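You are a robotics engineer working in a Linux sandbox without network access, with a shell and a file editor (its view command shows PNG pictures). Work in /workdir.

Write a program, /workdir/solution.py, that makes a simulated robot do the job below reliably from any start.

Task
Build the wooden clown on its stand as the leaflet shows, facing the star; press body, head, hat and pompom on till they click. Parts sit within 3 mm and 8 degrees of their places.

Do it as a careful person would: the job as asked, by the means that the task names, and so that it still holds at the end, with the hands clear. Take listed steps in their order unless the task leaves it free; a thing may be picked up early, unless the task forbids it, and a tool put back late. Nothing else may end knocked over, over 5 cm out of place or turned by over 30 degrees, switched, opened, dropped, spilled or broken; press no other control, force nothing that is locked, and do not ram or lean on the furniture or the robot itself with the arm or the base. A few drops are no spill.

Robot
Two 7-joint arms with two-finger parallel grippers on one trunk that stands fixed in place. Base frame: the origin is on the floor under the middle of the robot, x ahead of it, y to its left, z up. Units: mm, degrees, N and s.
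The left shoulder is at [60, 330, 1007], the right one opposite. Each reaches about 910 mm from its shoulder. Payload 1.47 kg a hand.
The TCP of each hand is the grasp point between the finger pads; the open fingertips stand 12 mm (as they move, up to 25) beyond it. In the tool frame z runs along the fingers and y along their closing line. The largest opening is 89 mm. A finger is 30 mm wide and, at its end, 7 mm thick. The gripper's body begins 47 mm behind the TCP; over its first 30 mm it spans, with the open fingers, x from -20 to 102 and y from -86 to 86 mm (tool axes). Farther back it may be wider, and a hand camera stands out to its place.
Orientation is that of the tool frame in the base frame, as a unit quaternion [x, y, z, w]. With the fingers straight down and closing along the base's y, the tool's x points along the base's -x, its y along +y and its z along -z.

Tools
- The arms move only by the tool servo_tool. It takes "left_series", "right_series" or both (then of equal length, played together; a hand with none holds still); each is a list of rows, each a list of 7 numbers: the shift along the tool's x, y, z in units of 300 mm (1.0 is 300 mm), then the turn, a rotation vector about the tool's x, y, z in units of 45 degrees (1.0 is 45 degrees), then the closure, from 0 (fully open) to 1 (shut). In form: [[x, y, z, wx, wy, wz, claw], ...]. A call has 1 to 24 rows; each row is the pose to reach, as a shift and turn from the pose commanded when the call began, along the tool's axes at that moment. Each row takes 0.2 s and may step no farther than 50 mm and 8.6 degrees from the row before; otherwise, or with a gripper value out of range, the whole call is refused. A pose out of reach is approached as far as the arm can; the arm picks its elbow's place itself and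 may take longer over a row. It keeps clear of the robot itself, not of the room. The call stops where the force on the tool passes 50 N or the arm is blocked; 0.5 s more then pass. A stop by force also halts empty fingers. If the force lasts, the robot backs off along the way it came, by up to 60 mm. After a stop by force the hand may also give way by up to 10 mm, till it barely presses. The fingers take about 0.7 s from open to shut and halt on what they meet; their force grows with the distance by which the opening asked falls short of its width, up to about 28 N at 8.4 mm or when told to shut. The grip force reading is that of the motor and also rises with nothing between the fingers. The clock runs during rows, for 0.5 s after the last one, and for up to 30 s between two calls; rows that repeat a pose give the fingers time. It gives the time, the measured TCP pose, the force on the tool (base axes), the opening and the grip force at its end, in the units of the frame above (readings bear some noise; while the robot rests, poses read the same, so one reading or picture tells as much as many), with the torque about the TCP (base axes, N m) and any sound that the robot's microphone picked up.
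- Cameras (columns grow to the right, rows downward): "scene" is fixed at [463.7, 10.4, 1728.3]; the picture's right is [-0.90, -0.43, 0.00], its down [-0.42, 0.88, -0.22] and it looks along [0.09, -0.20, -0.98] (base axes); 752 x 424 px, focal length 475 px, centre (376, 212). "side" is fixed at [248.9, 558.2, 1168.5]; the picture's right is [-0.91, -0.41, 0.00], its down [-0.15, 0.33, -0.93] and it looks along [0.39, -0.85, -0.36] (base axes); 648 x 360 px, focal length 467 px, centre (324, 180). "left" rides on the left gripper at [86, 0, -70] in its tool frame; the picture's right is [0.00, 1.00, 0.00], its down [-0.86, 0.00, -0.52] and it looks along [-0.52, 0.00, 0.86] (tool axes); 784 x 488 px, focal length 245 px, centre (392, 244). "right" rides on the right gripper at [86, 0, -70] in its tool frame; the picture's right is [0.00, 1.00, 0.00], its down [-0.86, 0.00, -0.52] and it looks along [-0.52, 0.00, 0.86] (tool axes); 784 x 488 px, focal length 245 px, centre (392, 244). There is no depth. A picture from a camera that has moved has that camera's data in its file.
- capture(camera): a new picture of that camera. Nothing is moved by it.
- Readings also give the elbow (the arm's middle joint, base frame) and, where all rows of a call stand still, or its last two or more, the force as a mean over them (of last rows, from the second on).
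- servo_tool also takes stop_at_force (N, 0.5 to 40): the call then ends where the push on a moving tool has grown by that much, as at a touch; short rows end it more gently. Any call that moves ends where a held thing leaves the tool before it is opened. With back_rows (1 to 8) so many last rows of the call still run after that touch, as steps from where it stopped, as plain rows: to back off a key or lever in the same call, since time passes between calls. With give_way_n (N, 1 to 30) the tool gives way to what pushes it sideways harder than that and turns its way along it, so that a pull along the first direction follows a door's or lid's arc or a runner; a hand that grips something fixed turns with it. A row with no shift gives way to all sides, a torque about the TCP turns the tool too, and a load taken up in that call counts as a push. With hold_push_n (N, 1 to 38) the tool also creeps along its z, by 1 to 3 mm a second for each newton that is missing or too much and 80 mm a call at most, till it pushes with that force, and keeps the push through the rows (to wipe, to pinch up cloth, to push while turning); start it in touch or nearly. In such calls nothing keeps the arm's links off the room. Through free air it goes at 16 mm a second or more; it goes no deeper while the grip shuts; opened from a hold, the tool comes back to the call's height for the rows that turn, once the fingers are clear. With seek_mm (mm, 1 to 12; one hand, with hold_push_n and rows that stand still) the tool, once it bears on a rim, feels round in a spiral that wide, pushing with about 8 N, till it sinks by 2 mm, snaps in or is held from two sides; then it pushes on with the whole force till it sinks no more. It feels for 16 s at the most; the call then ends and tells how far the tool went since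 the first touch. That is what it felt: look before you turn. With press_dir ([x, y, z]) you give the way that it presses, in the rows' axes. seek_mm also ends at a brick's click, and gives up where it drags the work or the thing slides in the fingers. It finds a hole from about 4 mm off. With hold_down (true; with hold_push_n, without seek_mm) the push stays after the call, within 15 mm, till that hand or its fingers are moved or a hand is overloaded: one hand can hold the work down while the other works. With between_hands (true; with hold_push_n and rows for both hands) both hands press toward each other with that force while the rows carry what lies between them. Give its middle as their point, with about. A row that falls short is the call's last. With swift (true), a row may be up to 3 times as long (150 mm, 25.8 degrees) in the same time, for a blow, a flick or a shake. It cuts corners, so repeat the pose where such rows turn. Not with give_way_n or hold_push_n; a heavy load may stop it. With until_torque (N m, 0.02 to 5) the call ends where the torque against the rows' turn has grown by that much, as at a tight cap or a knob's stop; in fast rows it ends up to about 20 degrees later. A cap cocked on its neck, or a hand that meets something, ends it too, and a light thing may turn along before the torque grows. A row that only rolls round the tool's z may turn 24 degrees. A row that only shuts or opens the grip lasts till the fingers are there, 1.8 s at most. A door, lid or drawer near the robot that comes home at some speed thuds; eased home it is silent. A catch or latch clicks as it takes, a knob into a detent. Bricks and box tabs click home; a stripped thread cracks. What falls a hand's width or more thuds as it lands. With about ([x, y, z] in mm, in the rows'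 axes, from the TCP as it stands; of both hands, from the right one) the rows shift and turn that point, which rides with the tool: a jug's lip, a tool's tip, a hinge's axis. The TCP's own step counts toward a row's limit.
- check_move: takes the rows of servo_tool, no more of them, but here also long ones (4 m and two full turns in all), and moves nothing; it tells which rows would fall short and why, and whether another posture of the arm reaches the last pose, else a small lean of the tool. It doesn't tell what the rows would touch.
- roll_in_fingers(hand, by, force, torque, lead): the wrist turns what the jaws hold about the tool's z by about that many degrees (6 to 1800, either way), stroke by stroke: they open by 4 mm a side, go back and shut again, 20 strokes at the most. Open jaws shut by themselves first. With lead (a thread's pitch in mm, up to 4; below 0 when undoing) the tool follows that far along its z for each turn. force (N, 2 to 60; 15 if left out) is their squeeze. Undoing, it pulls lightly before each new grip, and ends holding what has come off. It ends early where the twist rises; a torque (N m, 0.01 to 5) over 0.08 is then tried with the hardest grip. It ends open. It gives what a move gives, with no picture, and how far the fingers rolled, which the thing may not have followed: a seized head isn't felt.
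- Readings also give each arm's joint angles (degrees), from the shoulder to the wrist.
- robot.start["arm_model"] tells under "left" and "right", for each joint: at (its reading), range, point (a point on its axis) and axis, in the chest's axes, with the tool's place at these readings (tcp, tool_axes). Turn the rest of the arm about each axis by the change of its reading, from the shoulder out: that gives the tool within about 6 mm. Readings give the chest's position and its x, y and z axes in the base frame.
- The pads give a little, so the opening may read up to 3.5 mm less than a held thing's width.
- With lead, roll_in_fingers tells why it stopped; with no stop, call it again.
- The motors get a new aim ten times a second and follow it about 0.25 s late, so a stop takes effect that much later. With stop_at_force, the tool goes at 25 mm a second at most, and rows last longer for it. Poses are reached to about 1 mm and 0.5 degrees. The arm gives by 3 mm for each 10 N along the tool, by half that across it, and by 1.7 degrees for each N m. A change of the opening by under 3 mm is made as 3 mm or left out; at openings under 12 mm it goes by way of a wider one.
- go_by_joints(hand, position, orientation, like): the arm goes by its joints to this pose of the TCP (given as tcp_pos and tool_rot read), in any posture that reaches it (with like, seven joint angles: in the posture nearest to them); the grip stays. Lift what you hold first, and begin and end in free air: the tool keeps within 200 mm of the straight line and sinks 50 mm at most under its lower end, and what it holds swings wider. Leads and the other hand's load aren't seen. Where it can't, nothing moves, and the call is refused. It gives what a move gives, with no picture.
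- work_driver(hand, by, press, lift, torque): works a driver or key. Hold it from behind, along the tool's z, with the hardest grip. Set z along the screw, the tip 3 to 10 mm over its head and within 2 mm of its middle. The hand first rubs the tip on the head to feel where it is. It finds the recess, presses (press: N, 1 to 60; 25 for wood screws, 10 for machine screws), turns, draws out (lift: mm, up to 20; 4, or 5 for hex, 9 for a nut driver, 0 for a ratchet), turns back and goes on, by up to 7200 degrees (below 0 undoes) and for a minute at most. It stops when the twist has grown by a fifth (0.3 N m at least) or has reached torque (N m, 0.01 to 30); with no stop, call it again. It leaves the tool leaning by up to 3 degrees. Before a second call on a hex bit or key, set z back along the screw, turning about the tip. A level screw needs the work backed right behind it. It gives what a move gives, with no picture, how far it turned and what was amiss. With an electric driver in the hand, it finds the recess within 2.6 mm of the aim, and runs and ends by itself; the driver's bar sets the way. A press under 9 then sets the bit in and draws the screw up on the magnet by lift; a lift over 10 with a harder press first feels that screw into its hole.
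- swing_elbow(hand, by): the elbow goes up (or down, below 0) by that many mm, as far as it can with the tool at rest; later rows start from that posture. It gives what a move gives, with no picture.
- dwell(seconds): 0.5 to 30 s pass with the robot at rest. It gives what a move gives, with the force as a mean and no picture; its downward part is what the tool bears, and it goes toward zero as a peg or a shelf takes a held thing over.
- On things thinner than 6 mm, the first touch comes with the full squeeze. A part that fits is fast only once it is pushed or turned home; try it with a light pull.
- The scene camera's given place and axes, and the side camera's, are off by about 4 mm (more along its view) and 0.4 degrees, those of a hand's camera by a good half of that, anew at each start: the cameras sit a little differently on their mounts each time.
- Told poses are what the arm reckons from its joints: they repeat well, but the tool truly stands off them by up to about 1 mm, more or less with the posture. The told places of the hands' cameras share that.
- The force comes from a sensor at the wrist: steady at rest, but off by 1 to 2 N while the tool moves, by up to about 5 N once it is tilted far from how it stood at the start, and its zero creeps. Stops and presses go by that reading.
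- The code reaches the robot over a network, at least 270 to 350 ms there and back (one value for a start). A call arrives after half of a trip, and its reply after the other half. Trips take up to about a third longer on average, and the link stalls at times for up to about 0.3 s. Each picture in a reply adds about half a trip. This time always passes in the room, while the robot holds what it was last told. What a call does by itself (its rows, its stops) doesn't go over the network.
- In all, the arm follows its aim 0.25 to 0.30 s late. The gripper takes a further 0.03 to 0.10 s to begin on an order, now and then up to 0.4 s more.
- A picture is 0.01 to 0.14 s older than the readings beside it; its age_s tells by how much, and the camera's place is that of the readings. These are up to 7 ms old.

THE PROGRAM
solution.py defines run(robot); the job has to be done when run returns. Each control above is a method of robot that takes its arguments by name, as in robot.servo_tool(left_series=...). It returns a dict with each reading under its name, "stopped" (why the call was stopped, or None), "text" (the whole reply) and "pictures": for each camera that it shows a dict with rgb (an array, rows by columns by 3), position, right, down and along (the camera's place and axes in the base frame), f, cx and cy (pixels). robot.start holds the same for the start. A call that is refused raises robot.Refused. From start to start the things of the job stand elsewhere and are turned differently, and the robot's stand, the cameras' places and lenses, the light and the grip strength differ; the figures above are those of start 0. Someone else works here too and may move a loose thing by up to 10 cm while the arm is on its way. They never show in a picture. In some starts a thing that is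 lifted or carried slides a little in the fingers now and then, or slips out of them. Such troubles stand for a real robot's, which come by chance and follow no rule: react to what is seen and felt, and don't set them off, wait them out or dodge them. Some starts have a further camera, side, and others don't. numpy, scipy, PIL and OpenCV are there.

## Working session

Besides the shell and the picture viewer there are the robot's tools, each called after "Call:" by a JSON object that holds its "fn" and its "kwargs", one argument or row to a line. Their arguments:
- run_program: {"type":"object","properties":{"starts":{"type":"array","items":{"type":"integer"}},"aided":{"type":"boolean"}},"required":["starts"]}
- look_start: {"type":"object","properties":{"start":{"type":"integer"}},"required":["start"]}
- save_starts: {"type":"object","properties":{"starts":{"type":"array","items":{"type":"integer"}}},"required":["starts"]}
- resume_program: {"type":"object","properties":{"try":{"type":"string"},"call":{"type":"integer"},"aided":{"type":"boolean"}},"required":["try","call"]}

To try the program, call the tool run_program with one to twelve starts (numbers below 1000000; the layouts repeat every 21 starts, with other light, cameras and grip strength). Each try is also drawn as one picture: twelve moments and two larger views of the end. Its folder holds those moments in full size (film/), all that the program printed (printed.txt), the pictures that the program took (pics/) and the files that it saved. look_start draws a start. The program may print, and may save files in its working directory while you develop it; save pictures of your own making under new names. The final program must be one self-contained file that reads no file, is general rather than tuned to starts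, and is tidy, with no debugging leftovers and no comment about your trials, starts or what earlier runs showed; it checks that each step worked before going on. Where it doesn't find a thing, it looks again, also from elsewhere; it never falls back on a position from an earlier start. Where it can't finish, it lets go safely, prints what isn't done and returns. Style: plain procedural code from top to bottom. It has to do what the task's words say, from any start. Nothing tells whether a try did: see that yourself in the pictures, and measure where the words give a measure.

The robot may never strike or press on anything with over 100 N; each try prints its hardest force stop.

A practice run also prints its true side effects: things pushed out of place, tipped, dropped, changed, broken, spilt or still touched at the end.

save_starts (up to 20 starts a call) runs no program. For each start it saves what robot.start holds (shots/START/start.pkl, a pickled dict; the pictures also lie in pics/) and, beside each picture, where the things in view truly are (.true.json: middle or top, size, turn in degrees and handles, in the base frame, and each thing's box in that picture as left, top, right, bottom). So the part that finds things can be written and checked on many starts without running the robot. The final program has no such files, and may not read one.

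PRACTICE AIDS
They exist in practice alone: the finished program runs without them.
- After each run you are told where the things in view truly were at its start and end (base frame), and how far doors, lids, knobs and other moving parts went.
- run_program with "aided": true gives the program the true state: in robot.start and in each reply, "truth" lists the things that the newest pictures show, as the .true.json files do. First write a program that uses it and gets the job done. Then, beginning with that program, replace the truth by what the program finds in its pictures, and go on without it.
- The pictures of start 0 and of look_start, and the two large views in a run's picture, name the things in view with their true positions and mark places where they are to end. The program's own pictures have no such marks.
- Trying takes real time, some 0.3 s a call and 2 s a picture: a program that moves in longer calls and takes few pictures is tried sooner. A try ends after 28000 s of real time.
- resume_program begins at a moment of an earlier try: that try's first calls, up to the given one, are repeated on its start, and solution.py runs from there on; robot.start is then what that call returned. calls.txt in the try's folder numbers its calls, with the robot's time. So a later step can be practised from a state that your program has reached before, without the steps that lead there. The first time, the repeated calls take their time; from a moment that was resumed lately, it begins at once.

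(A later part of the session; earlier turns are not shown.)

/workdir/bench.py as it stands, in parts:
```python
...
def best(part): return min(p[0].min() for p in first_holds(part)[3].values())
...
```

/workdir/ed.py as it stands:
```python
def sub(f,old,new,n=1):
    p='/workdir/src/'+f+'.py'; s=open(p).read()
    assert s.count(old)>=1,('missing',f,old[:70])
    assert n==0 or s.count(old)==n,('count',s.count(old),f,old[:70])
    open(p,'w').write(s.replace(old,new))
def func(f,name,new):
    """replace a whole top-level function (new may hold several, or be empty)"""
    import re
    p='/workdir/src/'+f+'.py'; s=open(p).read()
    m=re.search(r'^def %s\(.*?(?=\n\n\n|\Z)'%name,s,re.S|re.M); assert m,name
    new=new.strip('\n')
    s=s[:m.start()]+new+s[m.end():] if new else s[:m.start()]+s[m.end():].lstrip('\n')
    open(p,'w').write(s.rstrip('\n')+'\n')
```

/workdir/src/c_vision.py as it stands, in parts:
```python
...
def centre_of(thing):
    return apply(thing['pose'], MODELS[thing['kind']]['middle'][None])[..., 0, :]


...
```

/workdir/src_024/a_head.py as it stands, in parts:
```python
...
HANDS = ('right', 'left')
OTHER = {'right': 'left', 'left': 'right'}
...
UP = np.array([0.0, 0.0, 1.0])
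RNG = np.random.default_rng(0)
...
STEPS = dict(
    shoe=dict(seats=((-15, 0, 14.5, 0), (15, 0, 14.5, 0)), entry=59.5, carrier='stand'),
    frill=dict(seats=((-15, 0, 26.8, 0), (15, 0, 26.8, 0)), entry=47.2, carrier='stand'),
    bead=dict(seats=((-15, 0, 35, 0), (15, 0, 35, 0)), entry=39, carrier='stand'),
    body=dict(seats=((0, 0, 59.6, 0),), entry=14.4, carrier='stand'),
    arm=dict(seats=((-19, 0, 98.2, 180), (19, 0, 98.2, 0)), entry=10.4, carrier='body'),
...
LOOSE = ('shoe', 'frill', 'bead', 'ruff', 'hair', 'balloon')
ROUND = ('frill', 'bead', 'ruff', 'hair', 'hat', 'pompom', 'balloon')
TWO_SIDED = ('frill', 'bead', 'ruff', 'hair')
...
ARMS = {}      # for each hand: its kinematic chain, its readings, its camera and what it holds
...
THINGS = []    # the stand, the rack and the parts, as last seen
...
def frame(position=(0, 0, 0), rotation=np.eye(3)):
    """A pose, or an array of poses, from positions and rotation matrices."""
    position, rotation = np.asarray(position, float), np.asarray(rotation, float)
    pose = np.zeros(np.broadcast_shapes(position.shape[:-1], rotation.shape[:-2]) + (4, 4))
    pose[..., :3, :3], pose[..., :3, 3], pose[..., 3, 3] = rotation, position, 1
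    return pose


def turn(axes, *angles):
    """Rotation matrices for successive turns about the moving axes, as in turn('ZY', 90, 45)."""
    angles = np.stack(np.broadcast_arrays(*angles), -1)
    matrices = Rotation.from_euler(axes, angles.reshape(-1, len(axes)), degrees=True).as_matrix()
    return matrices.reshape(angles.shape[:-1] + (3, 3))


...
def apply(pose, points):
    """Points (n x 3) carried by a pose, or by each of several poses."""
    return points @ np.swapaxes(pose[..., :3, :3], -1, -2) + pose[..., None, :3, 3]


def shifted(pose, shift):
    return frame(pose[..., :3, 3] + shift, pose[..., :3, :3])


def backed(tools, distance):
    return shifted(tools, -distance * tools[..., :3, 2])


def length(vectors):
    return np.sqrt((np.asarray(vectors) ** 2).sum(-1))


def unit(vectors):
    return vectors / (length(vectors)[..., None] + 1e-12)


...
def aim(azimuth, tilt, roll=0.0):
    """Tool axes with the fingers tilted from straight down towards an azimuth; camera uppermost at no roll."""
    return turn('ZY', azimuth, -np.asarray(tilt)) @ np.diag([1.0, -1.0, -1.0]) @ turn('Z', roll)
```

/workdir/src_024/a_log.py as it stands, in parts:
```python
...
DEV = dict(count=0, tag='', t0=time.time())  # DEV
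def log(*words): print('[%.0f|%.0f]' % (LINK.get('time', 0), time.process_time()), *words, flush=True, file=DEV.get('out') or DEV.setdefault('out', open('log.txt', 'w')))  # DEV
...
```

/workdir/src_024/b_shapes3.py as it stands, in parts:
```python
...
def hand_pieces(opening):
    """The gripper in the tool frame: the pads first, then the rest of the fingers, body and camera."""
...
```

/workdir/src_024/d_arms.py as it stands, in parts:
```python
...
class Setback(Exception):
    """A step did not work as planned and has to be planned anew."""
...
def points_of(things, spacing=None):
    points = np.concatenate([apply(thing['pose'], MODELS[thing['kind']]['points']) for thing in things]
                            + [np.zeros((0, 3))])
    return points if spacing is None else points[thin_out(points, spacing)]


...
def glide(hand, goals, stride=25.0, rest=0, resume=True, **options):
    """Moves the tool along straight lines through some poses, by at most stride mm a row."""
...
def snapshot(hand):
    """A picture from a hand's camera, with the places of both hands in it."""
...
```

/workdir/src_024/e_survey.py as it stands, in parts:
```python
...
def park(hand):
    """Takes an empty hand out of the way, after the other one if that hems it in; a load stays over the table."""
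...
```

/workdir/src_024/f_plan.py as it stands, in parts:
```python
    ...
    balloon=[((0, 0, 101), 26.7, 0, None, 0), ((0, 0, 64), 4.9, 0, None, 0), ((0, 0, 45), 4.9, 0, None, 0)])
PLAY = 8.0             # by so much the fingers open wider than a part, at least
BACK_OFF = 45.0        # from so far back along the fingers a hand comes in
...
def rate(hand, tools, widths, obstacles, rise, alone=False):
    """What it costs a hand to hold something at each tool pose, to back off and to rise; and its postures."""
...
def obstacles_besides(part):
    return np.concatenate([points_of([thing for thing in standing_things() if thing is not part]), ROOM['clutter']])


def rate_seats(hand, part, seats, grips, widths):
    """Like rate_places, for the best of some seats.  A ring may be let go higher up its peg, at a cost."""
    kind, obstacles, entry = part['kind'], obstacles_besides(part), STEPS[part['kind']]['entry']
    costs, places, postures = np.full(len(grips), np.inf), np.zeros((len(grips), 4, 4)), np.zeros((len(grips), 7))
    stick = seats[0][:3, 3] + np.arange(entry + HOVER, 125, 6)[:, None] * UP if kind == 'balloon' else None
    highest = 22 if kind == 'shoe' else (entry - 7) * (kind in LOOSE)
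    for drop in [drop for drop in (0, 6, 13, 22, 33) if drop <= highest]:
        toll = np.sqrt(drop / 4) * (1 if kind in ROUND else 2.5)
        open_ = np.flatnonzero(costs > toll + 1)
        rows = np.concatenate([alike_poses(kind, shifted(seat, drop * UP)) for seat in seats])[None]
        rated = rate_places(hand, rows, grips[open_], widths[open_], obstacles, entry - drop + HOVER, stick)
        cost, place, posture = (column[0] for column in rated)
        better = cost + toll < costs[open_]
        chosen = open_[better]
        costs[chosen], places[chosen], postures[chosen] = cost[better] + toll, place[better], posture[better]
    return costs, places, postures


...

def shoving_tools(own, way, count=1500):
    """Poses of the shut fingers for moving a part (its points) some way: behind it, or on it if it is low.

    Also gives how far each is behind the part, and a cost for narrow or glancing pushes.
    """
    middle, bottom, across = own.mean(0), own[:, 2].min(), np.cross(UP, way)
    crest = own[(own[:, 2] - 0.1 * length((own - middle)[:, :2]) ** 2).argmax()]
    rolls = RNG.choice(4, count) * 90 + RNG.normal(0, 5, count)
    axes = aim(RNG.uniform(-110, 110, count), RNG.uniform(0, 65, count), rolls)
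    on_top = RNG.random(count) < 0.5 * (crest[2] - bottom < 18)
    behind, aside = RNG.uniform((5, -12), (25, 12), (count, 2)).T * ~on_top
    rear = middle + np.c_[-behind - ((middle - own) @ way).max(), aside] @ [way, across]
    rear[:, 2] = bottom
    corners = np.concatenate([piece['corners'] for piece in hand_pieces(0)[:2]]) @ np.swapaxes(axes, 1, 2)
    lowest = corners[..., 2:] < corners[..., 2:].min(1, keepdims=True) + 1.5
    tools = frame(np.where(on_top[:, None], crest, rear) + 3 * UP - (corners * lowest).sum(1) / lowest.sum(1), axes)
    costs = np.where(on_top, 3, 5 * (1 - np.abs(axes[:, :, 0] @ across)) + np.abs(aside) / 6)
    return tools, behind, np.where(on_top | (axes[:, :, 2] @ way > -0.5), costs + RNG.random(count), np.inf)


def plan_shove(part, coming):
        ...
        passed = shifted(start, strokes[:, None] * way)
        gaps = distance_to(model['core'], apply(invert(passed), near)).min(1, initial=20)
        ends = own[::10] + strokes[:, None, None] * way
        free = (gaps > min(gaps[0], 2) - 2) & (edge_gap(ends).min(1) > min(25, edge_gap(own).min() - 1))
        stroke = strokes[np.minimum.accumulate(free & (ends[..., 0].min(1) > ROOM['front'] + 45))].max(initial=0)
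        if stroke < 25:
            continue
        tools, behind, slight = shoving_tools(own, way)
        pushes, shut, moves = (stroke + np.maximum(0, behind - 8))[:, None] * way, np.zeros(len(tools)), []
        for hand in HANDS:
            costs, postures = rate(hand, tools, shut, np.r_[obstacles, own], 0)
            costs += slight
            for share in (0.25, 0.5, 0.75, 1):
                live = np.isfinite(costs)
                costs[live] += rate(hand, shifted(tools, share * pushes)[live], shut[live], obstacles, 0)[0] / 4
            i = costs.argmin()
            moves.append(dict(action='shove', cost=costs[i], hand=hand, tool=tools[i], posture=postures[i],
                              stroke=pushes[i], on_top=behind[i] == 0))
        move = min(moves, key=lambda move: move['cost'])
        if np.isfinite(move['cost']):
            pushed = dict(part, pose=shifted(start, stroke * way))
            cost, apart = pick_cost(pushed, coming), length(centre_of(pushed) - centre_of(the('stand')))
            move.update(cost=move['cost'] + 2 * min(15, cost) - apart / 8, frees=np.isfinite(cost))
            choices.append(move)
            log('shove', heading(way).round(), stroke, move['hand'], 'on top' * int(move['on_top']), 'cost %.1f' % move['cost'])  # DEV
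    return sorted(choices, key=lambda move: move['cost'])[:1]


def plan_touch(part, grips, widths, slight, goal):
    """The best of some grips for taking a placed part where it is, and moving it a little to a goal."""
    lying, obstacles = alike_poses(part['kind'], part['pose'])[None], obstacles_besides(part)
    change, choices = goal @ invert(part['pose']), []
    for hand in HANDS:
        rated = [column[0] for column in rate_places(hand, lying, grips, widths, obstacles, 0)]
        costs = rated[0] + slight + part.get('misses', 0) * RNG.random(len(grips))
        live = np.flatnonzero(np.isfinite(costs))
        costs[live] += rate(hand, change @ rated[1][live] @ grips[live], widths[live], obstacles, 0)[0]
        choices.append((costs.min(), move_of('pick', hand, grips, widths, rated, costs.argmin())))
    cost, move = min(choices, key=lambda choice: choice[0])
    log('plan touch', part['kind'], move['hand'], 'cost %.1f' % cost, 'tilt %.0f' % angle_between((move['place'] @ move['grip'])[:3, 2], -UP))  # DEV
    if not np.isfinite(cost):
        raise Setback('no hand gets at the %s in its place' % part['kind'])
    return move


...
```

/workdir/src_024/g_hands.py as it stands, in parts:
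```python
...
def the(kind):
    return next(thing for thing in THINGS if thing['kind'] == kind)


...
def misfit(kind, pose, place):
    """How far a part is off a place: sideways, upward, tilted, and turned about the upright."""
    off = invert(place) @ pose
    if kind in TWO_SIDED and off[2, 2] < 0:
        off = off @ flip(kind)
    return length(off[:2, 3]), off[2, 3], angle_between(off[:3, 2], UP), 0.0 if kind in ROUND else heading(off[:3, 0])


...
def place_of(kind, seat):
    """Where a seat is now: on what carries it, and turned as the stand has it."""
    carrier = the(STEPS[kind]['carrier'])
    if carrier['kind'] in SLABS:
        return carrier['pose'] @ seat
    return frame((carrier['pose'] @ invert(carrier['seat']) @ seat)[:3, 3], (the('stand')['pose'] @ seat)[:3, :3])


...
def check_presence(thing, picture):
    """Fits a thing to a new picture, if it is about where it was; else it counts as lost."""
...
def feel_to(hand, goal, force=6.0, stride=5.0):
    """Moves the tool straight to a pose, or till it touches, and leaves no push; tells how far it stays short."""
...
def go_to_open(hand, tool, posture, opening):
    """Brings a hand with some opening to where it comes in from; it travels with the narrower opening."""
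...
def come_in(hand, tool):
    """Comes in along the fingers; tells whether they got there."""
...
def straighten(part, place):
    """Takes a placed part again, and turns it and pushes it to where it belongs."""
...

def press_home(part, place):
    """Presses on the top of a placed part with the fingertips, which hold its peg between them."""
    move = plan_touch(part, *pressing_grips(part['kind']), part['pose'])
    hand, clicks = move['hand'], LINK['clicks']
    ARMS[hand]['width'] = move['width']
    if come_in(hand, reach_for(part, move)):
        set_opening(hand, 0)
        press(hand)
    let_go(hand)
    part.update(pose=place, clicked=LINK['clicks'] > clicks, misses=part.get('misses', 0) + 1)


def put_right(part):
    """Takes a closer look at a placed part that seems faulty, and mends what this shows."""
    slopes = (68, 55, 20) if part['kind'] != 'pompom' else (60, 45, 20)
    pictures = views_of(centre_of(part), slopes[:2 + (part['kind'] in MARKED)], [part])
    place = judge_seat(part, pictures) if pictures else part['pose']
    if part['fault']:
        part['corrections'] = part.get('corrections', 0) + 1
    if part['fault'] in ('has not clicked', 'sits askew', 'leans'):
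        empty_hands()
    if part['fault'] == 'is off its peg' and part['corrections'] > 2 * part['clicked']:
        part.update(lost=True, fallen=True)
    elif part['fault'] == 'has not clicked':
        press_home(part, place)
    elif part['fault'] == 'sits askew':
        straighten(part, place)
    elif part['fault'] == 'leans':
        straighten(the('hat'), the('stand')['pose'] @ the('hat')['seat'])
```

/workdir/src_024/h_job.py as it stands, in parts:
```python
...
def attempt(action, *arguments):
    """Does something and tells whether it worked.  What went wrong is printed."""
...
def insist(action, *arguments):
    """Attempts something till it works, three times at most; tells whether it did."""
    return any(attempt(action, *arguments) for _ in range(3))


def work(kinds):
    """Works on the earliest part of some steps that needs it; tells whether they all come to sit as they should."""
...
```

```bash
cd /workdir; cp -r src src_025_before 2>/dev/null; cat > /tmp/e1.py <<'EOF'
import sys; sys.path.insert(0,'/workdir')
from ed import *
sub('f_plan', '''    """Like rate_places, for the best of some seats.  A ring may be let go higher up its peg, at a cost."""''',
 '''    """Like rate_places, for the best of some seats.  A ring is let go just over its seat, or higher up at a cost."""''')
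sub('f_plan', '''    highest = 22 if kind == 'shoe' else (entry - 7) * (kind in LOOSE)
    for drop in [drop for drop in (0, 6, 13, 22, 33) if drop <= highest]:
        toll = np.sqrt(drop / 4) * (1 if kind in ROUND else 2.5)
''', '''    lowest, highest = 3 * (kind in TWO_SIDED), 22 if kind == 'shoe' else (entry - 7) * (kind in LOOSE)
    for drop in [drop for drop in (lowest, lowest + 6, 13, 22, 33) if drop <= highest]:
        toll = np.sqrt((drop - lowest) / 4) * (1 if kind in ROUND else 2.5)
''')
func('f_plan', 'shoving_tools', '''
def poking_tools(spots, spread):
    """Poses of the shut fingers with their lowest edges 3 mm over some spots, leaning at random within some spread."""
    count = len(spots)
    rolls = RNG.choice(4, count) * 90 + RNG.normal(0, 5, count)
    axes = aim(RNG.uniform(-spread, spread, count), RNG.uniform(0, 65, count), rolls)
    corners = np.concatenate([piece['corners'] for piece in hand_pieces(0)[:2]]) @ np.swapaxes(axes, 1, 2)
    lowest = corners[..., 2:] < corners[..., 2:].min(1, keepdims=True) + 1.5
    return frame(spots + 3 * UP - (corners * lowest).sum(1) / lowest.sum(1), axes)


def shoving_tools(own, way, count=1500):
    """Poses of the shut fingers for moving a part (its points) some way: behind it, or on it if it is low.

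    Also gives how far each is behind the part, and a cost for narrow or glancing pushes.
    """
    middle, bottom, across = own.mean(0), own[:, 2].min(), np.cross(UP, way)
    crest = own[(own[:, 2] - 0.1 * length((own - middle)[:, :2]) ** 2).argmax()]
    on_top = RNG.random(count) < 0.5 * (crest[2] - bottom < 18)
    behind, aside = RNG.uniform((5, -12), (25, 12), (count, 2)).T * ~on_top
    rear = middle + np.c_[-behind - ((middle - own) @ way).max(), aside] @ [way, across]
    rear[:, 2] = bottom
    tools = poking_tools(np.where(on_top[:, None], crest, rear), 110)
    costs = np.where(on_top, 3, 5 * (1 - np.abs(tools[:, :3, 0] @ across)) + np.abs(aside) / 6)
    return tools, behind, np.where(on_top | (tools[:, :3, 2] @ way > -0.5), costs + RNG.random(count), np.inf)


def best_stroke(part, tools, slight, paths, on_top):
    """Of some strokes of the shut fingers, each from a pose by a row of shifts, the one that a hand makes best."""
    obstacles, shut, moves = obstacles_besides(part), np.zeros(len(tools)), []
    for hand in HANDS:
        costs, postures = rate(hand, tools, shut, np.r_[obstacles, points_of([part])], 0)
        costs += slight
        for shifts in np.swapaxes(paths, 0, 1):
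            live = np.isfinite(costs)
            costs[live] += rate(hand, shifted(tools, shifts)[live], shut[live], obstacles, 0)[0] / paths.shape[1]
        i = costs.argmin()
        moves.append(dict(action='shove', cost=costs[i], hand=hand, tool=tools[i], posture=postures[i], path=paths[i],
                          on_top=on_top[i]))
    return min(moves, key=lambda move: move['cost'])
''')
sub('f_plan', '''        pushes, shut, moves = (stroke + np.maximum(0, behind - 8))[:, None] * way, np.zeros(len(tools)), []
        for hand in HANDS:
            costs, postures = rate(hand, tools, shut, np.r_[obstacles, own], 0)
            costs += slight
            for share in (0.25, 0.5, 0.75, 1):
                live = np.isfinite(costs)
                costs[live] += rate(hand, shifted(tools, share * pushes)[live], shut[live], obstacles, 0)[0] / 4
            i = costs.argmin()
            moves.append(dict(action='shove', cost=costs[i], hand=hand, tool=tools[i], posture=postures[i],
                              stroke=pushes[i], on_top=behind[i] == 0))
        move = min(moves, key=lambda move: move['cost'])
''', '''        paths = np.outer(stroke + np.maximum(0, behind - 8), (0.25, 0.5, 0.75, 1))[..., None] * way
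        move = best_stroke(part, tools, slight, paths, behind == 0)
''')
sub('f_plan', '''def plan_touch(part''', '''def plan_swivel(shoe, place, count=2500):
    """A stroke that draws the toe of a placed shoe round its peg, the outer way, as far towards its place as it can."""
    side = np.sign(shoe['seat'][0, 3])
    spin = side * ((side * misfit('shoe', shoe['pose'], place)[3] + 90) % 360 - 90)
    for most in (130, 70, 35):
        poses = place @ frame(rotation=turn('Z', spin - np.linspace(0, 1, 9) * np.clip(spin, -most, most)))
        toes = apply(poses, TOE[None])[:, 0]
        tools = poking_tools(np.tile(toes[0], (count, 1)), 180)
        paths = np.tile(toes[1:] - toes[0], (count, 1, 1))
        move = best_stroke(shoe, tools, RNG.random(count), paths, np.ones(count, bool))
        log('plan swivel', 'spin %.0f' % spin, most, move['hand'], 'cost %.1f' % move['cost'], move['tool'][:3, 2], move['tool'][:3, 1])  # DEV
        if np.isfinite(move['cost']):
            return dict(move, place=poses[-1])
    raise Setback('no hand gets at the shoe in its place')


def plan_touch(part''')
sub('f_plan', '''PLAY = 8.0 ''', '''TOE = np.array([0, -18.8, 13.1])       # the top of a shoe's toe
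PLAY = 8.0 ''')
func('g_hands', 'shove', '''
def make_stroke(move, thing, force):
    """Pushes with the shut fingers, or drags with some force on their tips, if a thing is still where it was.

    Tells by how much the fingers were shifted.
    """
    hand, former = move['hand'], centre_of(thing)
    arm = ARMS[hand]
    park(OTHER[hand])
    go_to_open(hand, move['tool'], move['posture'], 0)
    check_presence(thing, snapshot(hand))
    tool = shifted(move['tool'], (centre_of(thing) - former) * [1, 1, 0])
    arrived = come_in(hand, tool)
    if arrived and move['on_top']:
        feel_to(hand, shifted(arm['pose'], -7 * UP), 3, 2)
        glide(hand, [arm['pose']] * 3 + list(shifted(arm['pose'], move['path'])), 4, hold_push_n=force,
              press_dir=(-arm['pose'][2, :3]).tolist())
    elif arrived:
        feel_to(hand, shifted(arm['pose'], move['path'][-1]))
    shift = (arm['pose'] - tool)[:3, 3]
    clear = shifted(arm['pose'], 6 * UP if move['on_top'] else -3 * unit(move['path'][-1]))
    glide(hand, [clear, backed(clear, BACK_OFF)], 10)
    return shift


def shove(part, move):
    """Pushes or drags a loose part along the table."""
    way = unit(move['path'][-1])
    pushed = make_stroke(move, part, 7) @ way
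    part.update(pose=shifted(part['pose'], max(0, pushed - 8) * way), lost=True, fallen=True, misses=0,
                shoves=part.get('shoves', 0) + 1)
''')
sub('g_hands', '''def press_home(part, place):''', '''def swivel(shoe, place):
    """Turns a placed shoe on its peg with the fingertips on its toe, whatever it carries by now."""
    move = plan_swivel(shoe, place)
    make_stroke(move, the('stand'), DEV.get('force', 4))
    shoe['pose'] = move['place']


def press_home(part, place):''')
sub('g_hands', '''    elif part['fault'] == 'sits askew':
        straighten(part, place)
''', '''    elif part['fault'] == 'sits askew' and part['kind'] == 'shoe' and misfit('shoe', part['pose'], place)[1] < 2:
        swivel(part, place)
    elif part['fault'] == 'sits askew':
        straighten(part, place)
''')
func('h_job', 'build', '''
def review(kinds):
    """Checks the clown and mends it, till nothing more has to be mended; tells whether the work can go on."""
    for _ in range(3):
        insist(check_clown)
        corrections = sum(part.get('corrections', 0) for part in THINGS)
        if not work(kinds):
            return False
        if corrections == sum(part.get('corrections', 0) for part in THINGS):
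            break
    return True


def build():
    """Follows the leaflet step by step, with a review before the body covers the shoes and another at the end."""
    kinds = list(STEPS)
    for done, kind in enumerate(kinds, 1):
        for part in [thing for thing in THINGS if thing['kind'] in kinds[done:-1]]:
            attempt(set_aside, part)
        if not work(kinds[:done]) or kind in ('bead', 'balloon') and not review(kinds[:done]):
            return
''')
EOF
./py /tmp/e1.py; grep -n "stroke'" src/*.py; ./lg 024_start102 0 360 520 | cut -c1-220 | head -60; sed -n 200,330p runs/024_start102/calls.txt | cut -c1-100 | awk 'NR%6==0'
```

```text
[383|86] SEAT frill side 0.6 height 0.3 tilt 0.4 spin 0.0 None TRUE 
[383|89] == frill pick right tilt 15 
[409|90] == frill mount right tilt 15 
[452|94] SEAT frill side 0.2 height 0.1 tilt 0.7 spin 0.0 None TRUE 
[495|105] == arm pick left tilt 26 
[516|106] SETBACK the arm has slid in the fingers
205 370.7 s servo_tool
211 380.8 s servo_tool
217 392.8 s servo_tool
223 401.6 s servo_tool
229 413.0 s go_by_joints
235 423.8 s dwell
241 433.5 s capture
247 440.7 s servo_tool
253 450.5 s servo_tool
259 461.4 s go_by_joints
265 475.7 s dwell
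271 487.2 s go_by_joints
277 495.2 s capture
283 509.4 s servo_tool
289 522.5 s go_by_joints
295 536.1 s go_by_joints
301 546.0 s capture
307 556.9 s dwell
313 578.0 s servo_tool
319 588.4 s go_by_joints
325 599.5 s go_by_joints
```

```bash
cd /workdir; grep -n "picture\|==\|SEAT" runs/024_start102/log.txt | cut -c1-130 | awk -F'[][|]' '$2>430' | grep -n "body pick\|bead mount\|SEAT\|check" | head -70; grep -c capture runs/024_start102/calls.txt; tail -3 runs/024_start102/calls.txt
```

```text
9:451:[452|94] SEAT frill side 0.2 height 0.1 tilt 0.7 spin 0.0 None TRUE 
22:547:[584|124] == bead mount right tilt 15 width 25.6
23:552:[590|124] picture p077 right bead mount
24:556:[596|125] picture p078 left bead mount
25:562:[605|126] picture p079 left bead mount
26:563:[605|126] picture p080 right bead mount
27:571:[609|127] picture p081 left bead mount
28:572:[609|127] picture p082 right bead mount
29:583:[618|127] picture p083 right bead mount
30:584:[618|127] picture p084 left bead mount
31:593:[623|128] picture p085 right bead mount
32:594:[623|128] picture p086 left bead mount
33:596:[623|129] SEAT bead side 0.3 height 0.0 tilt 0.2 spin 0.0 None TRUE 
37:617:[651|133] == bead mount right tilt 15 width 25.6
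38:622:[657|133] picture p089 right bead mount
39:626:[662|134] picture p090 left bead mount
40:633:[674|135] picture p091 left bead mount
41:634:[674|135] picture p092 right bead mount
42:642:[678|136] picture p093 left bead mount
43:643:[678|136] picture p094 right bead mount
44:654:[687|136] picture p095 right bead mount
45:655:[687|136] picture p096 left bead mount
46:664:[692|137] picture p097 right bead mount
47:665:[692|137] picture p098 left bead mount
48:667:[692|137] SEAT bead side 0.5 height -0.1 tilt 0.3 spin 0.0 None TRUE 
49:669:[692|148] == body pick right tilt 45 width 58.4
50:680:[724|149] picture p099 right body pick
51:688:[733|149] picture p100 right body pick
68:786:[832|158] SEAT body side 0.1 height -0.0 tilt 0.1 spin 0.4 None TRUE 
96:937:[1011|183] SEAT arm side 0.4 height -0.3 tilt 3.0 spin 1.9 None TRUE 
119:1072:[1154|206] SEAT arm side 0.8 height 0.2 tilt 3.5 spin -0.4 None TRUE 
134:1146:[1234|218] SEAT ruff side 0.6 height 0.6 tilt 0.2 spin 0.0 None TRUE 
159:1298:[1392|248] SEAT head side 0.3 height -0.4 tilt 0.7 spin 0.3 None TRUE 
174:1374:[1476|261] SEAT hair side 0.7 height -0.0 tilt 1.5 spin 0.0 None TRUE 
189:1450:[1564|282] SEAT hat side 0.3 height 0.3 tilt 0.3 spin 0.0 None TRUE 
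207:1551:[1668|295] SEAT pompom side 0.2 height -0.9 tilt 0.2 spin 0.0 None TRUE 
222:1629:[1772|326] SEAT balloon side 6.5 height 0.4 tilt 6.7 spin 0.0 is off its peg TRUE 
225:1649:[1804|328] SEAT balloon side 1.5 height -0.3 tilt 3.8 spin 0.0 None TRUE 
226:1654:[1811|328] picture p243 right check
227:1661:[1821|329] picture p244 right check
228:1665:[1821|330] SEAT pompom side 0.1 height -0.9 tilt 0.1 spin 0.0 None TRUE 
229:1671:[1830|331] picture p245 right check
230:1676:[1836|332] picture p246 right check
231:1681:[1843|332] picture p247 right check
232:1684:[1843|333] SEAT balloon side 0.4 height 0.6 tilt 3.9 spin 0.0 None TRUE 
233:1688:[1843|333] SEAT head side 0.8 height 0.0 tilt 0.6 spin 0.3 None TRUE 
234:1691:[1843|334] SEAT shoe side 0.7 height 1.2 tilt 8.1 spin -113.3 sits askew TRUE 
235:1693:[1843|334] SEAT shoe side 0.2 height -0.2 tilt 0.9 spin 0.4 None TRUE 
236:1695:[1843|335] SEAT arm side 1.0 height 2.0 tilt 4.9 spin 2.2 None TRUE 
237:1698:[1843|335] SEAT arm side 1.9 height 1.7 tilt 1.5 spin 0.0 None TRUE 
238:1702:[1856|336] picture p248 left check
239:1709:[1867|337] picture p249 left check
240:1712:[1867|337] SEAT shoe side 0.8 height 0.1 tilt 3.0 spin -111.0 sits askew TRUE 
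241:1720:[1878|340] picture p250 left check
242:1726:[1888|340] picture p251 left check
243:1729:[1888|341] SEAT shoe side 0.9 height -0.3 tilt 0.0 spin 3.5 is off its peg TRUE 
244:1734:[1895|341] picture p252 left check
245:1740:[1903|342] picture p253 left check
246:1745:[1909|343] picture p254 left check
247:1761:[1924|348] picture p255 left check
248:1769:[1936|349] picture p256 left check
249:1772:[1936|349] SEAT shoe side 0.9 height -0.3 tilt 2.6 spin -109.4 sits askew TRUE 
250:1780:[1946|351] picture p257 left check
251:1785:[1953|352] picture p258 left check
252:1788:[1953|352] SEAT shoe side 0.8 height -0.1 tilt 2.5 spin -110.5 sits askew TRUE 
253:1797:[1966|354] picture p259 right check
254:1801:[1974|355] picture p260 right check
255:1805:[1974|355] SEAT pompom side 0.0 height -0.8 tilt 0.1 spin 0.0 None TRUE 
256:1810:[1982|356] picture p261 right check
257:1816:[1990|357] picture p262 right check
290
1233 2274.4 s capture
1234 2277.6 s go_by_joints
1235 2279.0 s dwell
```

```bash
cd /workdir; grep -n "capture" runs/024_start102/calls.txt | awk '{n++; if (n==98||n==242||n==241) print n, $0}'; sed -i "s/misfit('shoe', part\['pose'\], place)\[1\] < 2:/misfit('shoe', part['pose'], place)[1] < 2.5:/" src/g_hands.py; cat > /tmp/x_sw.py <<'EOF'
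def spoil(shoe, angle):
    place = place_of('shoe', shoe['seat'])
    side = np.sign(shoe['seat'][0, 3])
    poses = place @ frame(rotation=turn('Z', np.linspace(0, 1, 9) * side * angle))
    toes = apply(poses, TOE[None])[:, 0]
    count = 2500
    move = best_stroke(shoe, poking_tools(np.tile(toes[0], (count, 1)), 180), RNG.random(count), np.tile(toes[1:] - toes[0], (count, 1, 1)), np.ones(count, bool))
    log('SPOIL', side, angle, move['hand'], move['cost'])
    if np.isfinite(move['cost']):
        make_stroke(move, the('stand'), 4)

def experiment():
    kinds = list(STEPS)
    kinds = kinds if 'seat' in the('body') else kinds[:3]
    for t in THINGS: t.setdefault('fault', None); t.setdefault('clicked', False)
    log('== first review')
    review(kinds)
    shoes = [t for t in THINGS if t['kind'] == 'shoe']
    for i, angle in ((0, -14), (1, 12), (0, 45)):
        attempt(spoil, shoes[i], angle)
        log('== review after', i, angle)
        review(kinds)
    for hand in HANDS: insist(park, hand)
EOF
./py mkexp.py /tmp/x_sw.py 024_start102:98 024_start102:242; awk 'length>120' src/*.py | grep -v "# DEV"
```

```text
98 386:386 693.3 s capture
241 986:986 1793.5 s capture
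242 991:991 1803.8 s capture
2999 lines
```

Call:
{"fn": "resume_program", "kwargs": {
  "try": "024_start102",
  "call": 386,
  "aided": true
}}

```text
start 102: the program ran to its end; ended at 2654 s after 987 calls; force stops 0; side effects: none; picture: runs/026_start102/film.png
truly, at the start (base frame, mm): doll stand middle [672.0, -6.0, 777.0], turned -96.0 degrees; clown shoe middle [704.0, -259.0, 747.0], turned 84.0 degrees; ankle frill middle [529.0, -69.0, 744.0], turned 40.0 degrees; striped leg bead middle [582.0, -52.0, 752.0], turned 17.0 degrees; clown arm middle [648.0, 221.0, 745.0], turned 169.0 degrees; clown shoe middle [793.0, 151.0, 747.0], turned 73.0 degrees; ankle frill middle [757.0, -61.0, 744.0], turned 99.0 degrees; striped leg bead middle [665.0, -117.0, 752.0], turned -91.0 degrees; clown arm middle [759.0, -4.0, 745.0], turned -18.0 degrees; neck ruff middle [570.0, -140.0, 744.0], turned 11.0 degrees; yarn hair ring middle [760.0, -144.0, 744.0], turned -125.0 degrees; wooden balloon middle [725.0, 117.0, 801.0], turned -90.0 degrees; clown body middle [607.0, -223.0, 759.0], turned 94.0 degrees; clown head middle [674.0, -381.0, 756.0], turned -157.0 degrees; clown hat middle [615.0, -332.0, 756.0], turned 68.0 degrees; pompom middle [540.0, 13.0, 748.0], turned -135.0 degrees
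truly, at the end (base frame, mm): doll stand middle [624.0, -81.0, 777.0], turned -85.0 degrees; clown shoe middle [616.0, -98.0, 760.0], turned -82.0 degrees; ankle frill middle [626.0, -97.0, 771.0], turned -37.0 degrees; striped leg bead middle [623.0, -66.0, 787.0], turned 156.0 degrees; clown arm middle [648.0, 221.0, 745.0], turned 169.0 degrees; clown shoe middle [613.0, -65.0, 760.0], turned -96.0 degrees; ankle frill middle [623.0, -66.0, 771.0], turned -92.0 degrees; striped leg bead middle [626.0, -96.0, 787.0], turned -79.0 degrees; clown arm middle [666.0, -177.0, 747.0], turned 10.0 degrees; neck ruff middle [559.0, -154.0, 744.0], turned 5.0 degrees; yarn hair ring middle [760.0, -144.0, 744.0], turned -125.0 degrees; wooden balloon middle [725.0, 117.0, 801.0], turned -90.0 degrees; clown body middle [607.0, -223.0, 759.0], turned 94.0 degrees; clown head middle [674.0, -381.0, 756.0], turned -157.0 degrees; clown hat middle [615.0, -332.0, 756.0], turned 68.0 degrees; pompom middle [540.0, 13.0, 748.0], turned -135.0 degrees
the stand is not where it was
the stand is not where it was
the stand is not where it was
the stand is not where it was
the stand is not where it was
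the stand is not where it was
the stand is not where it was
the stand is not where it was
```

```bash
cd /workdir; grep -v "hop \|picture\|route\|fitted" runs/026_start102/log.txt | cut -c1-210 | head -90
```

```text
[696|1] == first review
[703|2] glide right [669.7 -12.1 863.1] err [-0.2 -0.4  0.5] F [-0.1  0.6  0. ] w 34.0 
[709|2] watch right no. 0 cost 5.9 range 133 slope 77 azimuth -14
[716|3] watch right no. 0 cost 7.8 range 127 slope 60 azimuth 130
[723|3] watch right no. 0 cost 8.7 range 159 slope 78 azimuth 29
[723|4]   hanging support 0.91 against 0.26 <err [-0.2 -0.1 -0.3] tilt 3/0 yaw -1>
[723|4] SEAT shoe side 0.7 height -0.8 tilt 2.6 spin -111.4 sits askew TRUE [-24.5   3.5  20. ] size [23.0, 41.0, 13.0] tilt 0 yaw -111
[723|4] SEAT shoe side 0.4 height -0.4 tilt 0.7 spin 1.2 None TRUE [ 15.2 -10.5  20. ] size [23.0, 41.0, 13.0] tilt 0 yaw 0
[737|4] watch left no. 0 cost 4.5 range 105 slope 60 azimuth -79
[750|6] watch left no. 2 cost 5.1 range 112 slope 51 azimuth 13
[750|6]   hanging support 0.89 against 0.14 <err [0.3 0.2 0.8] tilt 3/0 yaw 1>
[750|6] SEAT shoe side 0.7 height 0.0 tilt 2.6 spin -110.2 sits askew TRUE [-24.5   3.5  20. ] size [23.0, 41.0, 13.0] tilt 0 yaw -111
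[750|10] plan swivel spin -110 130 right cost inf [ 0.  -0.1 -1. ] [ 1. -0.  0.]
[750|13] plan swivel spin -110 70 right cost inf [-0.  0. -1.] [-1. -0.  0.]
[750|18] plan swivel spin -110 35 left cost 3.0 [-0.   0.1 -1. ] [ 1.  -0.1 -0. ]
[765|18] glide left [701.   14.6 843.2] err [-0.1  0.5  0.5] F [-0.2  0.2  0. ] w 0.0 
[776|18] glide left [684.7  35.5 839.7] err [ 0.5 -0.2 -0.5] F [-0.3  0.1  0.1] w 0.0 
[776|18] still there? stand support 0.85 of 89 moved [-0.2  0.3  0. ] [0.  0.  0.1] <err [ 0.  -0.  -0.9] tilt 0/0 yaw -0>
[777|18] glide left [683.3  37.2 829. ] err [-0.7  0.4  0.8] F [-0.2  0.1  0.3] w 0.0 
[780|18] glide left [684.2  39.1 794.7] err [ 0.3  0.  -0.6] F [-0.2  0.2  0.3] w 0.0 
[781|18] glide left [684.5  39.3 792. ] err [0.3 0.2 4.3] F [-0.2  0.5  0.6] w 0.0 stopped in row 4 (left hand): the force on the tool changed by as much as was asked; the c
[783|18] glide left [684.8  39.1 792. ] err [0.6 0.  4.3] F [-0.2  0.2  0.6] w 0.0 stopped in row 3 (left hand): the force on the tool changed by as much as was asked; the c
[786|18] glide left [674.7  41.1 791.8] err [ 1.1  0.2 -0.2] F [ 1.9 -0.1  3.6] w 0.0 
[788|18] glide left [673.1  37.6 840.1] err [-1.3 -0.5 -2.6] F [-0.2  0.2  0.3] w 0.0 
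[790|19] glide left [672.6  36.8 863.2] err [-0.4  0.4 -0.4] F [-0.5  0.2  0. ] w 0.0 
[794|19] watch left no. 0 cost 3.8 range 109 slope 52 azimuth -77
[803|19] watch left no. 0 cost 3.6 range 105 slope 57 azimuth 19
[803|20]   hanging support 0.88 against 0.15 <err [-0.4  0.   1. ] tilt 4/0 yaw 0>
[803|20] SEAT shoe side 0.7 height 0.2 tilt 4.4 spin -105.9 sits askew TRUE [-24.4   2.5  20. ] size [23.0, 41.0, 13.0] tilt 0 yaw -106
[803|23] plan swivel spin -106 130 right cost inf [-0.3 -0.7 -0.7] [-0.2 -0.7  0.7]
[803|27] plan swivel spin -106 70 right cost inf [ 0.6 -0.3 -0.7] [ 0.6 -0.3  0.7]
[803|31] plan swivel spin -106 35 left cost 3.5 [ 0.   0.1 -1. ] [1. 0. 0.]
[822|31] glide left [678.1  35.5 840.9] err [ 0.2 -0.3  0.4] F [0.  0.1 0.6] w 0.0 
[822|31] still there? stand support 0.90 of 87 moved [-0.2 -0.2  0. ] [0.  0.  0.1] <err [ 0.3 -0.9 -0.7] tilt 0/0 yaw 0>
[823|31] glide left [678.   36.9 829.6] err [0.2 0.3 1. ] F [-0.3  0.   0.6] w 0.0 
[826|31] glide left [678.3  39.5 795. ] err [ 0.1 -0.  -0.7] F [-0.5  0.1  0.1] w 0.0 
[827|31] glide left [678.1  39.3 792.1] err [-0.2 -0.2  4.1] F [-0.1  0.1  1. ] w 0.0 stopped in row 4 (left hand): the force on the tool changed by as much as was asked; the c
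[829|31] glide left [678.3  39.4 792.1] err [ 0.  -0.1  4.1] F [-0.3  0.4  1.1] w 0.0 stopped in row 3 (left hand): the force on the tool changed by as much as was asked; the c
[832|31] glide left [668.2  41.4 791.8] err [ 1.2  1.2 -0.3] F [1.6 0.6 3.8] w 0.0 
[834|31] glide left [665.7  36.3 839.6] err [-1.7 -1.5 -3. ] F [-0.2  0.1  0.1] w 0.0 
[836|31] glide left [665.7  35.4 862.9] err [0.4 0.3 0.2] F [-0.3  0.4  0.1] w 0.0 
[841|31] watch left no. 0 cost 3.5 range 112 slope 69 azimuth -71
[851|32] watch left no. 0 cost 3.8 range 105 slope 59 azimuth 20
[851|32]   hanging support 0.81 against 0.18 <err [0.2 0.4 0.7] tilt 1/0 yaw 1>
[851|32] SEAT shoe side 0.8 height -0.2 tilt 1.3 spin -99.3 sits askew TRUE [-24.2   0.5  20. ] size [23.0, 41.0, 13.0] tilt 0 yaw -100
[851|36] plan swivel spin -99 130 right cost inf [ 0.2 -0.7 -0.7] [-1.  -0.3  0. ]
[851|38] plan swivel spin -99 70 right cost inf [ 0.4 -0.2 -0.9] [ 0.7 -0.5  0.4]
[851|42] plan swivel spin -99 35 right cost 3.3 [ 0.   0.1 -1. ] [ 1. -0.  0.]
[869|42] glide right [ 400.3 -330.3 1090.1] err [0. 0. 0.] F [-0.5  0.2  0. ] w 0.0 
[876|42] glide right [677.   35.6 841.5] err [0.7 0.6 0.8] F [-0.5  0.   0. ] w 0.0 
[876|42] still there? stand support 0.94 of 87 moved [-0.4 -0.2 -0. ] [ 0.  -0.   0.1] <err [-0.5 -0.8 -0.7] tilt 0/0 yaw 0>
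[878|42] glide right [676.7  36.1 829.1] err [ 0.7 -0.   0.3] F [-0.4  0.3  0.2] w 0.0 
[880|42] glide right [676.   40.1 795.5] err [-0.3  0.4 -0.5] F [-0.1  0.2 -0.5] w 0.0 
[882|43] glide right [676.7  40.2 791.3] err [0.7 0.1 2.8] F [-0.4  0.   0.4] w 0.0 stopped in row 4 (right hand): the force on the tool changed by as much as was asked; the 
[884|43] glide right [676.3  40.  791.3] err [ 0.3 -0.1  2.8] F [-0.2  0.1  0.6] w 0.0 stopped in row 2 (right hand): the force on the tool changed by as much as was asked; the 
[887|43] glide right [666.7  39.5 791.4] err [ 1.7 -0.   0.1] F [1.6 0.5 3.8] w 0.0 
[889|43] glide right [664.6  34.6 838.4] err [-1.4  0.1 -3.7] F [-0.3  0.1  0. ] w 0.0 
[890|43] glide right [663.7  31.5 862.3] err [-0.7 -0.4  0.3] F [-0.4  0.2 -0.2] w 0.0 
[901|43] watch left no. 0 cost 3.7 range 105 slope 59 azimuth -79
[911|44] watch left no. 0 cost 3.7 range 113 slope 56 azimuth 18
[911|44]   hanging support 0.85 against 0.16 <err [0.1 0.2 1.1] tilt 4/0 yaw 0>
[911|44] SEAT shoe side 0.7 height 0.2 tilt 3.7 spin -95.6 sits askew TRUE [-25.1  -0.2  20. ] size [23.0, 41.0, 13.0] tilt 0 yaw -96
[911|48] plan swivel spin -96 130 right cost inf [ 0.  0. -1.] [ 0.2 -1.  -0. ]
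[911|51] plan swivel spin -96 70 right cost inf [ 0.1  0.5 -0.9] [ 1.  -0.1  0. ]
[911|55] plan swivel spin -96 35 left cost 3.5 [ 0.   0.1 -1. ] [ 1.  -0.1 -0. ]
[929|55] glide left [673.6  39.1 839.6] err [-0.6  0.6 -0.8] F [-0.1  0.1  0.2] w 0.0 
[929|55] still there? stand support 0.87 of 90 moved [-0.2 -0.1  0. ] [0. 0. 0.] <err [-0.2  0.  -0.6] tilt 0/0 yaw -0>
[930|55] glide left [674.1  38.8 829.6] err [ 0.  -0.3  1.2] F [-0.5  0.2  0.5] w 0.0 
[933|55] glide left [674.5  41.6 794.4] err [ 0.3  0.5 -1.1] F [-0.4  0.1  0.5] w 0.0 
[934|55] glide left [674.4  41.5 795.7] err [-0.1 -0.1  0.3] F [-0.3  0.1  0.3] w 0.0 
[936|55] glide left [674.6  41.2 791.8] err [ 0.2 -0.3  3.1] F [-0.6  0.3  0.7] w 0.0 stopped in row 4 (left hand): the force on the tool changed by as much as was asked; the c
[937|55] glide left [673.9  42.  791.9] err [-0.5  0.5  3.2] F [-0.1  0.1  0.8] w 0.0 stopped in row 2 (left hand): the force on the tool changed by as much as was asked; the c
[940|55] glide left [664.9  41.5 791.9] err [ 2.2  0.8 -0. ] F [1.8 1.5 4.5] w 0.0 
[942|55] glide left [662.3  37.4 840. ] err [-2.  -1.1 -2.8] F [-0.3  0.2  0. ] w 0.0 
[944|55] glide left [662.1  35.1 863.4] err [ 0.2 -0.   0. ] F [-0.3  0.  -0.1] w 0.0 
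[949|55] watch left no. 0 cost 3.2 range 105 slope 68 azimuth -73
[959|56] watch left no. 0 cost 3.7 range 105 slope 56 azimuth 18
[959|56] SEAT bead side 0.5 height -0.0 tilt 0.2 spin 0.0 None TRUE [-15.   -0.3  47. ] size [26.0, 26.0, 24.0] tilt 0 yaw 164
[972|57] watch right no. 0 cost 4.5 range 105 slope 70 azimuth -18
[983|57] watch right no. 0 cost 8.2 range 105 slope 69 azimuth 49
[988|57] watch right no. 0 cost 9.9 range 105 slope 55 azimuth 144
[988|58]   hanging support 0.89 against 0.26 <err [-0.5 -0.4 -0.1] tilt 1/0 yaw 0>
[988|58] SEAT shoe side 0.8 height -0.6 tilt 1.5 spin -91.1 sits askew TRUE [-25.1  -0.2  20. ] size [23.0, 41.0, 13.0] tilt 0 yaw -91
[988|58] SEAT shoe side 0.5 height -0.3 tilt 1.8 spin -0.1 None TRUE [14.9 -9.7 20. ] size [23.0, 41.0, 13.0] tilt 0 yaw 1
[990|58] glide right [623.8 -34.7 820.4] err [ 0.9 -1.2 -0.2] F [-0.6  0.1 -0.1] w 0.0 
[1001|59] watch left no. 0 cost 3.7 range 105 slope 58 azimuth -77
[1009|59] watch left no. 0 cost 4.6 range 105 slope 54 azimuth 15
[1009|59]   hanging support 0.88 against 0.14 <err [-0.2  0.1  0.9] tilt 3/0 yaw -0>
[1009|59] SEAT shoe side 0.8 height 0.4 tilt 3.4 spin -91.3 sits askew TRUE [-25.1  -0.2  20. ] size [23.0, 41.0, 13.0] tilt 0 yaw -91
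[1009|62] plan swivel spin -91 130 right cost inf [ 0.  0. -1.] [-0.3 -1.  -0. ]
```

```bash
cd /workdir; grep -v "hop \|picture\|route\|fitted\|glide\|watch" runs/026_start102/log.txt | cut -c1-200 | awk -F'[][|]' '$2>1009' | grep -v "cost inf\|hanging\|SEAT" | head -70
```

```text
[1021|65] still there? stand support 0.85 of 178 moved [-0.2 -0.1  0. ] [-0.  0.  0.] <err [ 0.4 -0.2 -0.9] tilt 0/0 yaw 0>
[1050|66] SETBACK the stand is not where it was
[1073|69]   candidate stand [657.2 -12.9 750. ] tilt 0 score 1.14 support 0.71
[1073|69]   candidate stand [482.3  78.7 750.1] tilt 0 score 0.35 support 0.08
[1073|69]   candidate stand [480.8 -23.6 750.1] tilt 0 score 0.27 support 0.11
[1073|69]   candidate stand [727.3 180.2 750.1] tilt 0 score 0.31 support 0.16
[1073|69] found again stand [657.2 -12.9 750. ] score 1.14 <err [-0.7 -0.8 -0.5] tilt 0/0 yaw -1>
[1090|75] plan swivel spin -89 70 right cost 4.0 [-0.   0.1 -1. ] [ 0.8  0.5 -0. ]
[1108|76] still there? stand support 0.88 of 89 moved [-0.4 -0.2 -0. ] [ 0. -0.  0.] <err [-0.4 -0.5 -0.7] tilt 0/0 yaw -0>
[1138|77] SETBACK the stand is not where it was
[1162|79]   candidate stand [647.9 -19.  750. ] tilt 0 score 1.16 support 0.72
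[1162|79]   candidate stand [647.9 -19.  750. ] tilt 0 score 1.16 support 0.71
[1162|79]   candidate stand [486.8 112.5 750.1] tilt 0 score 0.32 support 0.08
[1162|79]   candidate stand [495.9 116.4 750.1] tilt 0 score 0.26 support 0.07
[1162|79] found again stand [647.9 -19.  750. ] score 1.16 <err [ 0.  -0.9 -0.5] tilt 0/0 yaw 0>
[1180|86] plan swivel spin -88 70 right cost 4.6 [-0.  0. -1.] [-0.8 -0.6 -0. ]
[1190|86] still there? stand support 0.88 of 177 moved [ 0.2 -0.7 -0.1] [-0.   0.  -0.1] <err [ 0.3 -0.9 -0.6] tilt 0/0 yaw 0>
[1221|94] plan swivel spin -84 70 left cost 4.2 [-0.3 -0.1 -1. ] [-0.8 -0.6  0.3]
[1240|94] still there? stand support 0.83 of 170 moved [ 0.2  0.1 -0.1] [-0.   0.   0.4] <err [ 0.5 -0.9 -0.8] tilt 0/0 yaw -0>
[1299|106] plan swivel spin -80 35 right cost 3.6 [-0.  0. -1.] [ 0.7  0.7 -0. ]
[1318|107] still there? stand support 0.74 of 94 moved [-0.4 -0.1  0. ] [-0.  0. -0.] <err [-0.1 -0.1 -0.8] tilt 0/0 yaw 0>
[1348|115] plan swivel spin -77 70 right cost 4.3 [-0.  0. -1.] [-0.7 -0.7  0. ]
[1365|115] still there? stand support 0.91 of 177 moved [-0.4 -0.8 -0.1] [-0.  0.  0.] <err [ 0.1 -0.8 -0.8] tilt 0/0 yaw 1>
[1398|117] SETBACK the stand is not where it was
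[1422|119]   candidate stand [637.2 -25.9 750. ] tilt 0 score 1.04 support 0.63
[1422|119]   candidate stand [637.2 -25.8 750. ] tilt 0 score 1.04 support 0.63
[1422|119]   candidate stand [637.2 -25.8 750. ] tilt 0 score 1.05 support 0.63
[1422|119]   candidate stand [720.3 137.3 750.1] tilt 0 score 0.36 support 0.24
[1422|119]   candidate stand [483.6   2.3 750.1] tilt 0 score 0.33 support 0.12
[1422|119] found again stand [637.2 -25.8 750. ] score 1.05 <err [-0.7 -0.7 -0.5] tilt 0/0 yaw 0>
[1438|129] plan swivel spin -75 35 right cost 3.2 [-0.1  0.1 -1. ] [ 0.8  0.6 -0. ]
[1454|129] still there? stand support 0.85 of 88 moved [ 0.  -0.1 -0. ] [-0.   0.   0.1] <err [-0.3 -0.5 -0.8] tilt 0/0 yaw 1>
[1484|135] plan swivel spin -68 130 right cost 4.1 [ 0.2  0.4 -0.9] [0.6 0.7 0.4]
[1497|135] still there? stand support 0.94 of 93 moved [-0.2 -0.   0. ] [-0.   0.  -0.1] <err [-0.  -0.8 -0.8] tilt 0/0 yaw 1>
[1509|141] SPOIL -1.0 -14 right 3.4434220777611655
[1521|141] still there? stand support 0.93 of 106 moved [-1.  -1.3 -0. ] [-0.   0.   0.3] <err [-0.  -0.1 -0.9] tilt 0/0 yaw -0>
[1533|141] == review after 0 -14
[1581|148] plan swivel spin -65 130 left cost 5.0 [-0.3 -0.4 -0.9] [-0.4 -0.8  0.5]
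[1593|148] still there? stand support 0.86 of 149 moved [ 0.7 -0.  -0. ] [0. 0. 0.] <err [ 0.2 -0.8 -0.9] tilt 0/0 yaw -0>
[1634|153] plan swivel spin -64 130 right cost 3.4 [-0.1  0.  -1. ] [0.5 0.8 0. ]
[1644|153] still there? stand support 0.76 of 104 moved [ 0.  -0.2 -0. ] [-0.  0. -0.] <err [-0.7 -1.  -0.8] tilt 0/0 yaw 0>
[1677|154] SETBACK the stand is not where it was
[1698|156]   candidate stand [629.4 -39.2 750. ] tilt 0 score 1.13 support 0.69
[1698|156]   candidate stand [629.4 -39.2 750. ] tilt 0 score 1.14 support 0.69
[1698|156]   candidate stand [485.9 -52.9 750.1] tilt 0 score 0.28 support 0.14
[1698|156]   candidate stand [478.9 -46.5 750.1] tilt 0 score -0.85 support 0.15
[1698|156] found again stand [629.4 -39.2 750. ] score 1.14 <err [-0.5 -1.1 -0.5] tilt 0/0 yaw 0>
[1713|160] plan swivel spin -60 130 right cost 4.0 [-0.  0. -1.] [ 0.5  0.9 -0. ]
[1724|161] still there? stand support 0.77 of 107 moved [ 0.4 -0.2 -0. ] [-0.  0. -0.] <err [-0.5 -1.  -0.8] tilt 0/0 yaw 0>
[1757|162] SETBACK the stand is not where it was
[1776|164]   candidate stand [626.2 -48.  750. ] tilt 0 score 1.06 support 0.65
[1776|164]   candidate stand [626.1 -48.  750. ] tilt 0 score 1.05 support 0.65
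[1776|164]   candidate stand [626.1 -47.9 750. ] tilt 0 score 1.05 support 0.65
[1776|164]   candidate stand [481.  -36.5 750.1] tilt 0 score 0.32 support 0.09
[1776|164]   candidate stand [ 488.5 -165.2  750.1] tilt 0 score 0.27 support 0.09
[1776|164]   candidate stand [ 489.9 -155.1  750.1] tilt 0 score 0.29 support 0.08
[1776|164] found again stand [626.2 -48.  750. ] score 1.06 <err [-0.8 -0.8 -0.5] tilt 0/0 yaw 0>
[1795|168] plan swivel spin -57 130 right cost 4.1 [-0.1  0.  -1. ] [ 0.4  0.9 -0. ]
[1806|168] still there? stand support 0.86 of 111 moved [-0.1 -0.2 -0. ] [-0.  0.  0.] <err [-0.8 -0.7 -0.7] tilt 0/0 yaw 0>
[1837|170] SETBACK the stand is not where it was
[1857|171] SETBACK the stand is not where it was
[1879|173] SETBACK the stand is not where it was
[1897|175]   candidate stand [624.  -54.9 750. ] tilt 0 score 1.11 support 0.68
[1897|175]   candidate stand [624.1 -54.7 750.1] tilt 0 score 1.15 support 0.70
[1897|175]   candidate stand [624. -55. 750.] tilt 0 score 1.12 support 0.68
[1897|175]   candidate stand [624.3 -84.1 750. ] tilt 0 score 0.38 support 0.20
[1897|175] found again stand [624.1 -54.7 750.1] score 1.15 <err [ 0.2 -0.6 -0.5] tilt 0/0 yaw -0>
[1913|180] plan swivel spin -52 130 right cost 3.2 [-0.  0. -1.] [-0.5 -0.8  0. ]
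[1922|180] still there? stand support 0.94 of 179 moved [ 0.3 -0.7 -0.1] [-0.   0.  -0.1] <err [ 0.4 -0.9 -0.8] tilt 0/0 yaw -0>
[1951|184] plan swivel spin -49 130 right cost 3.5 [-0.1  0.  -1. ] [0.3 1.  0. ]
```

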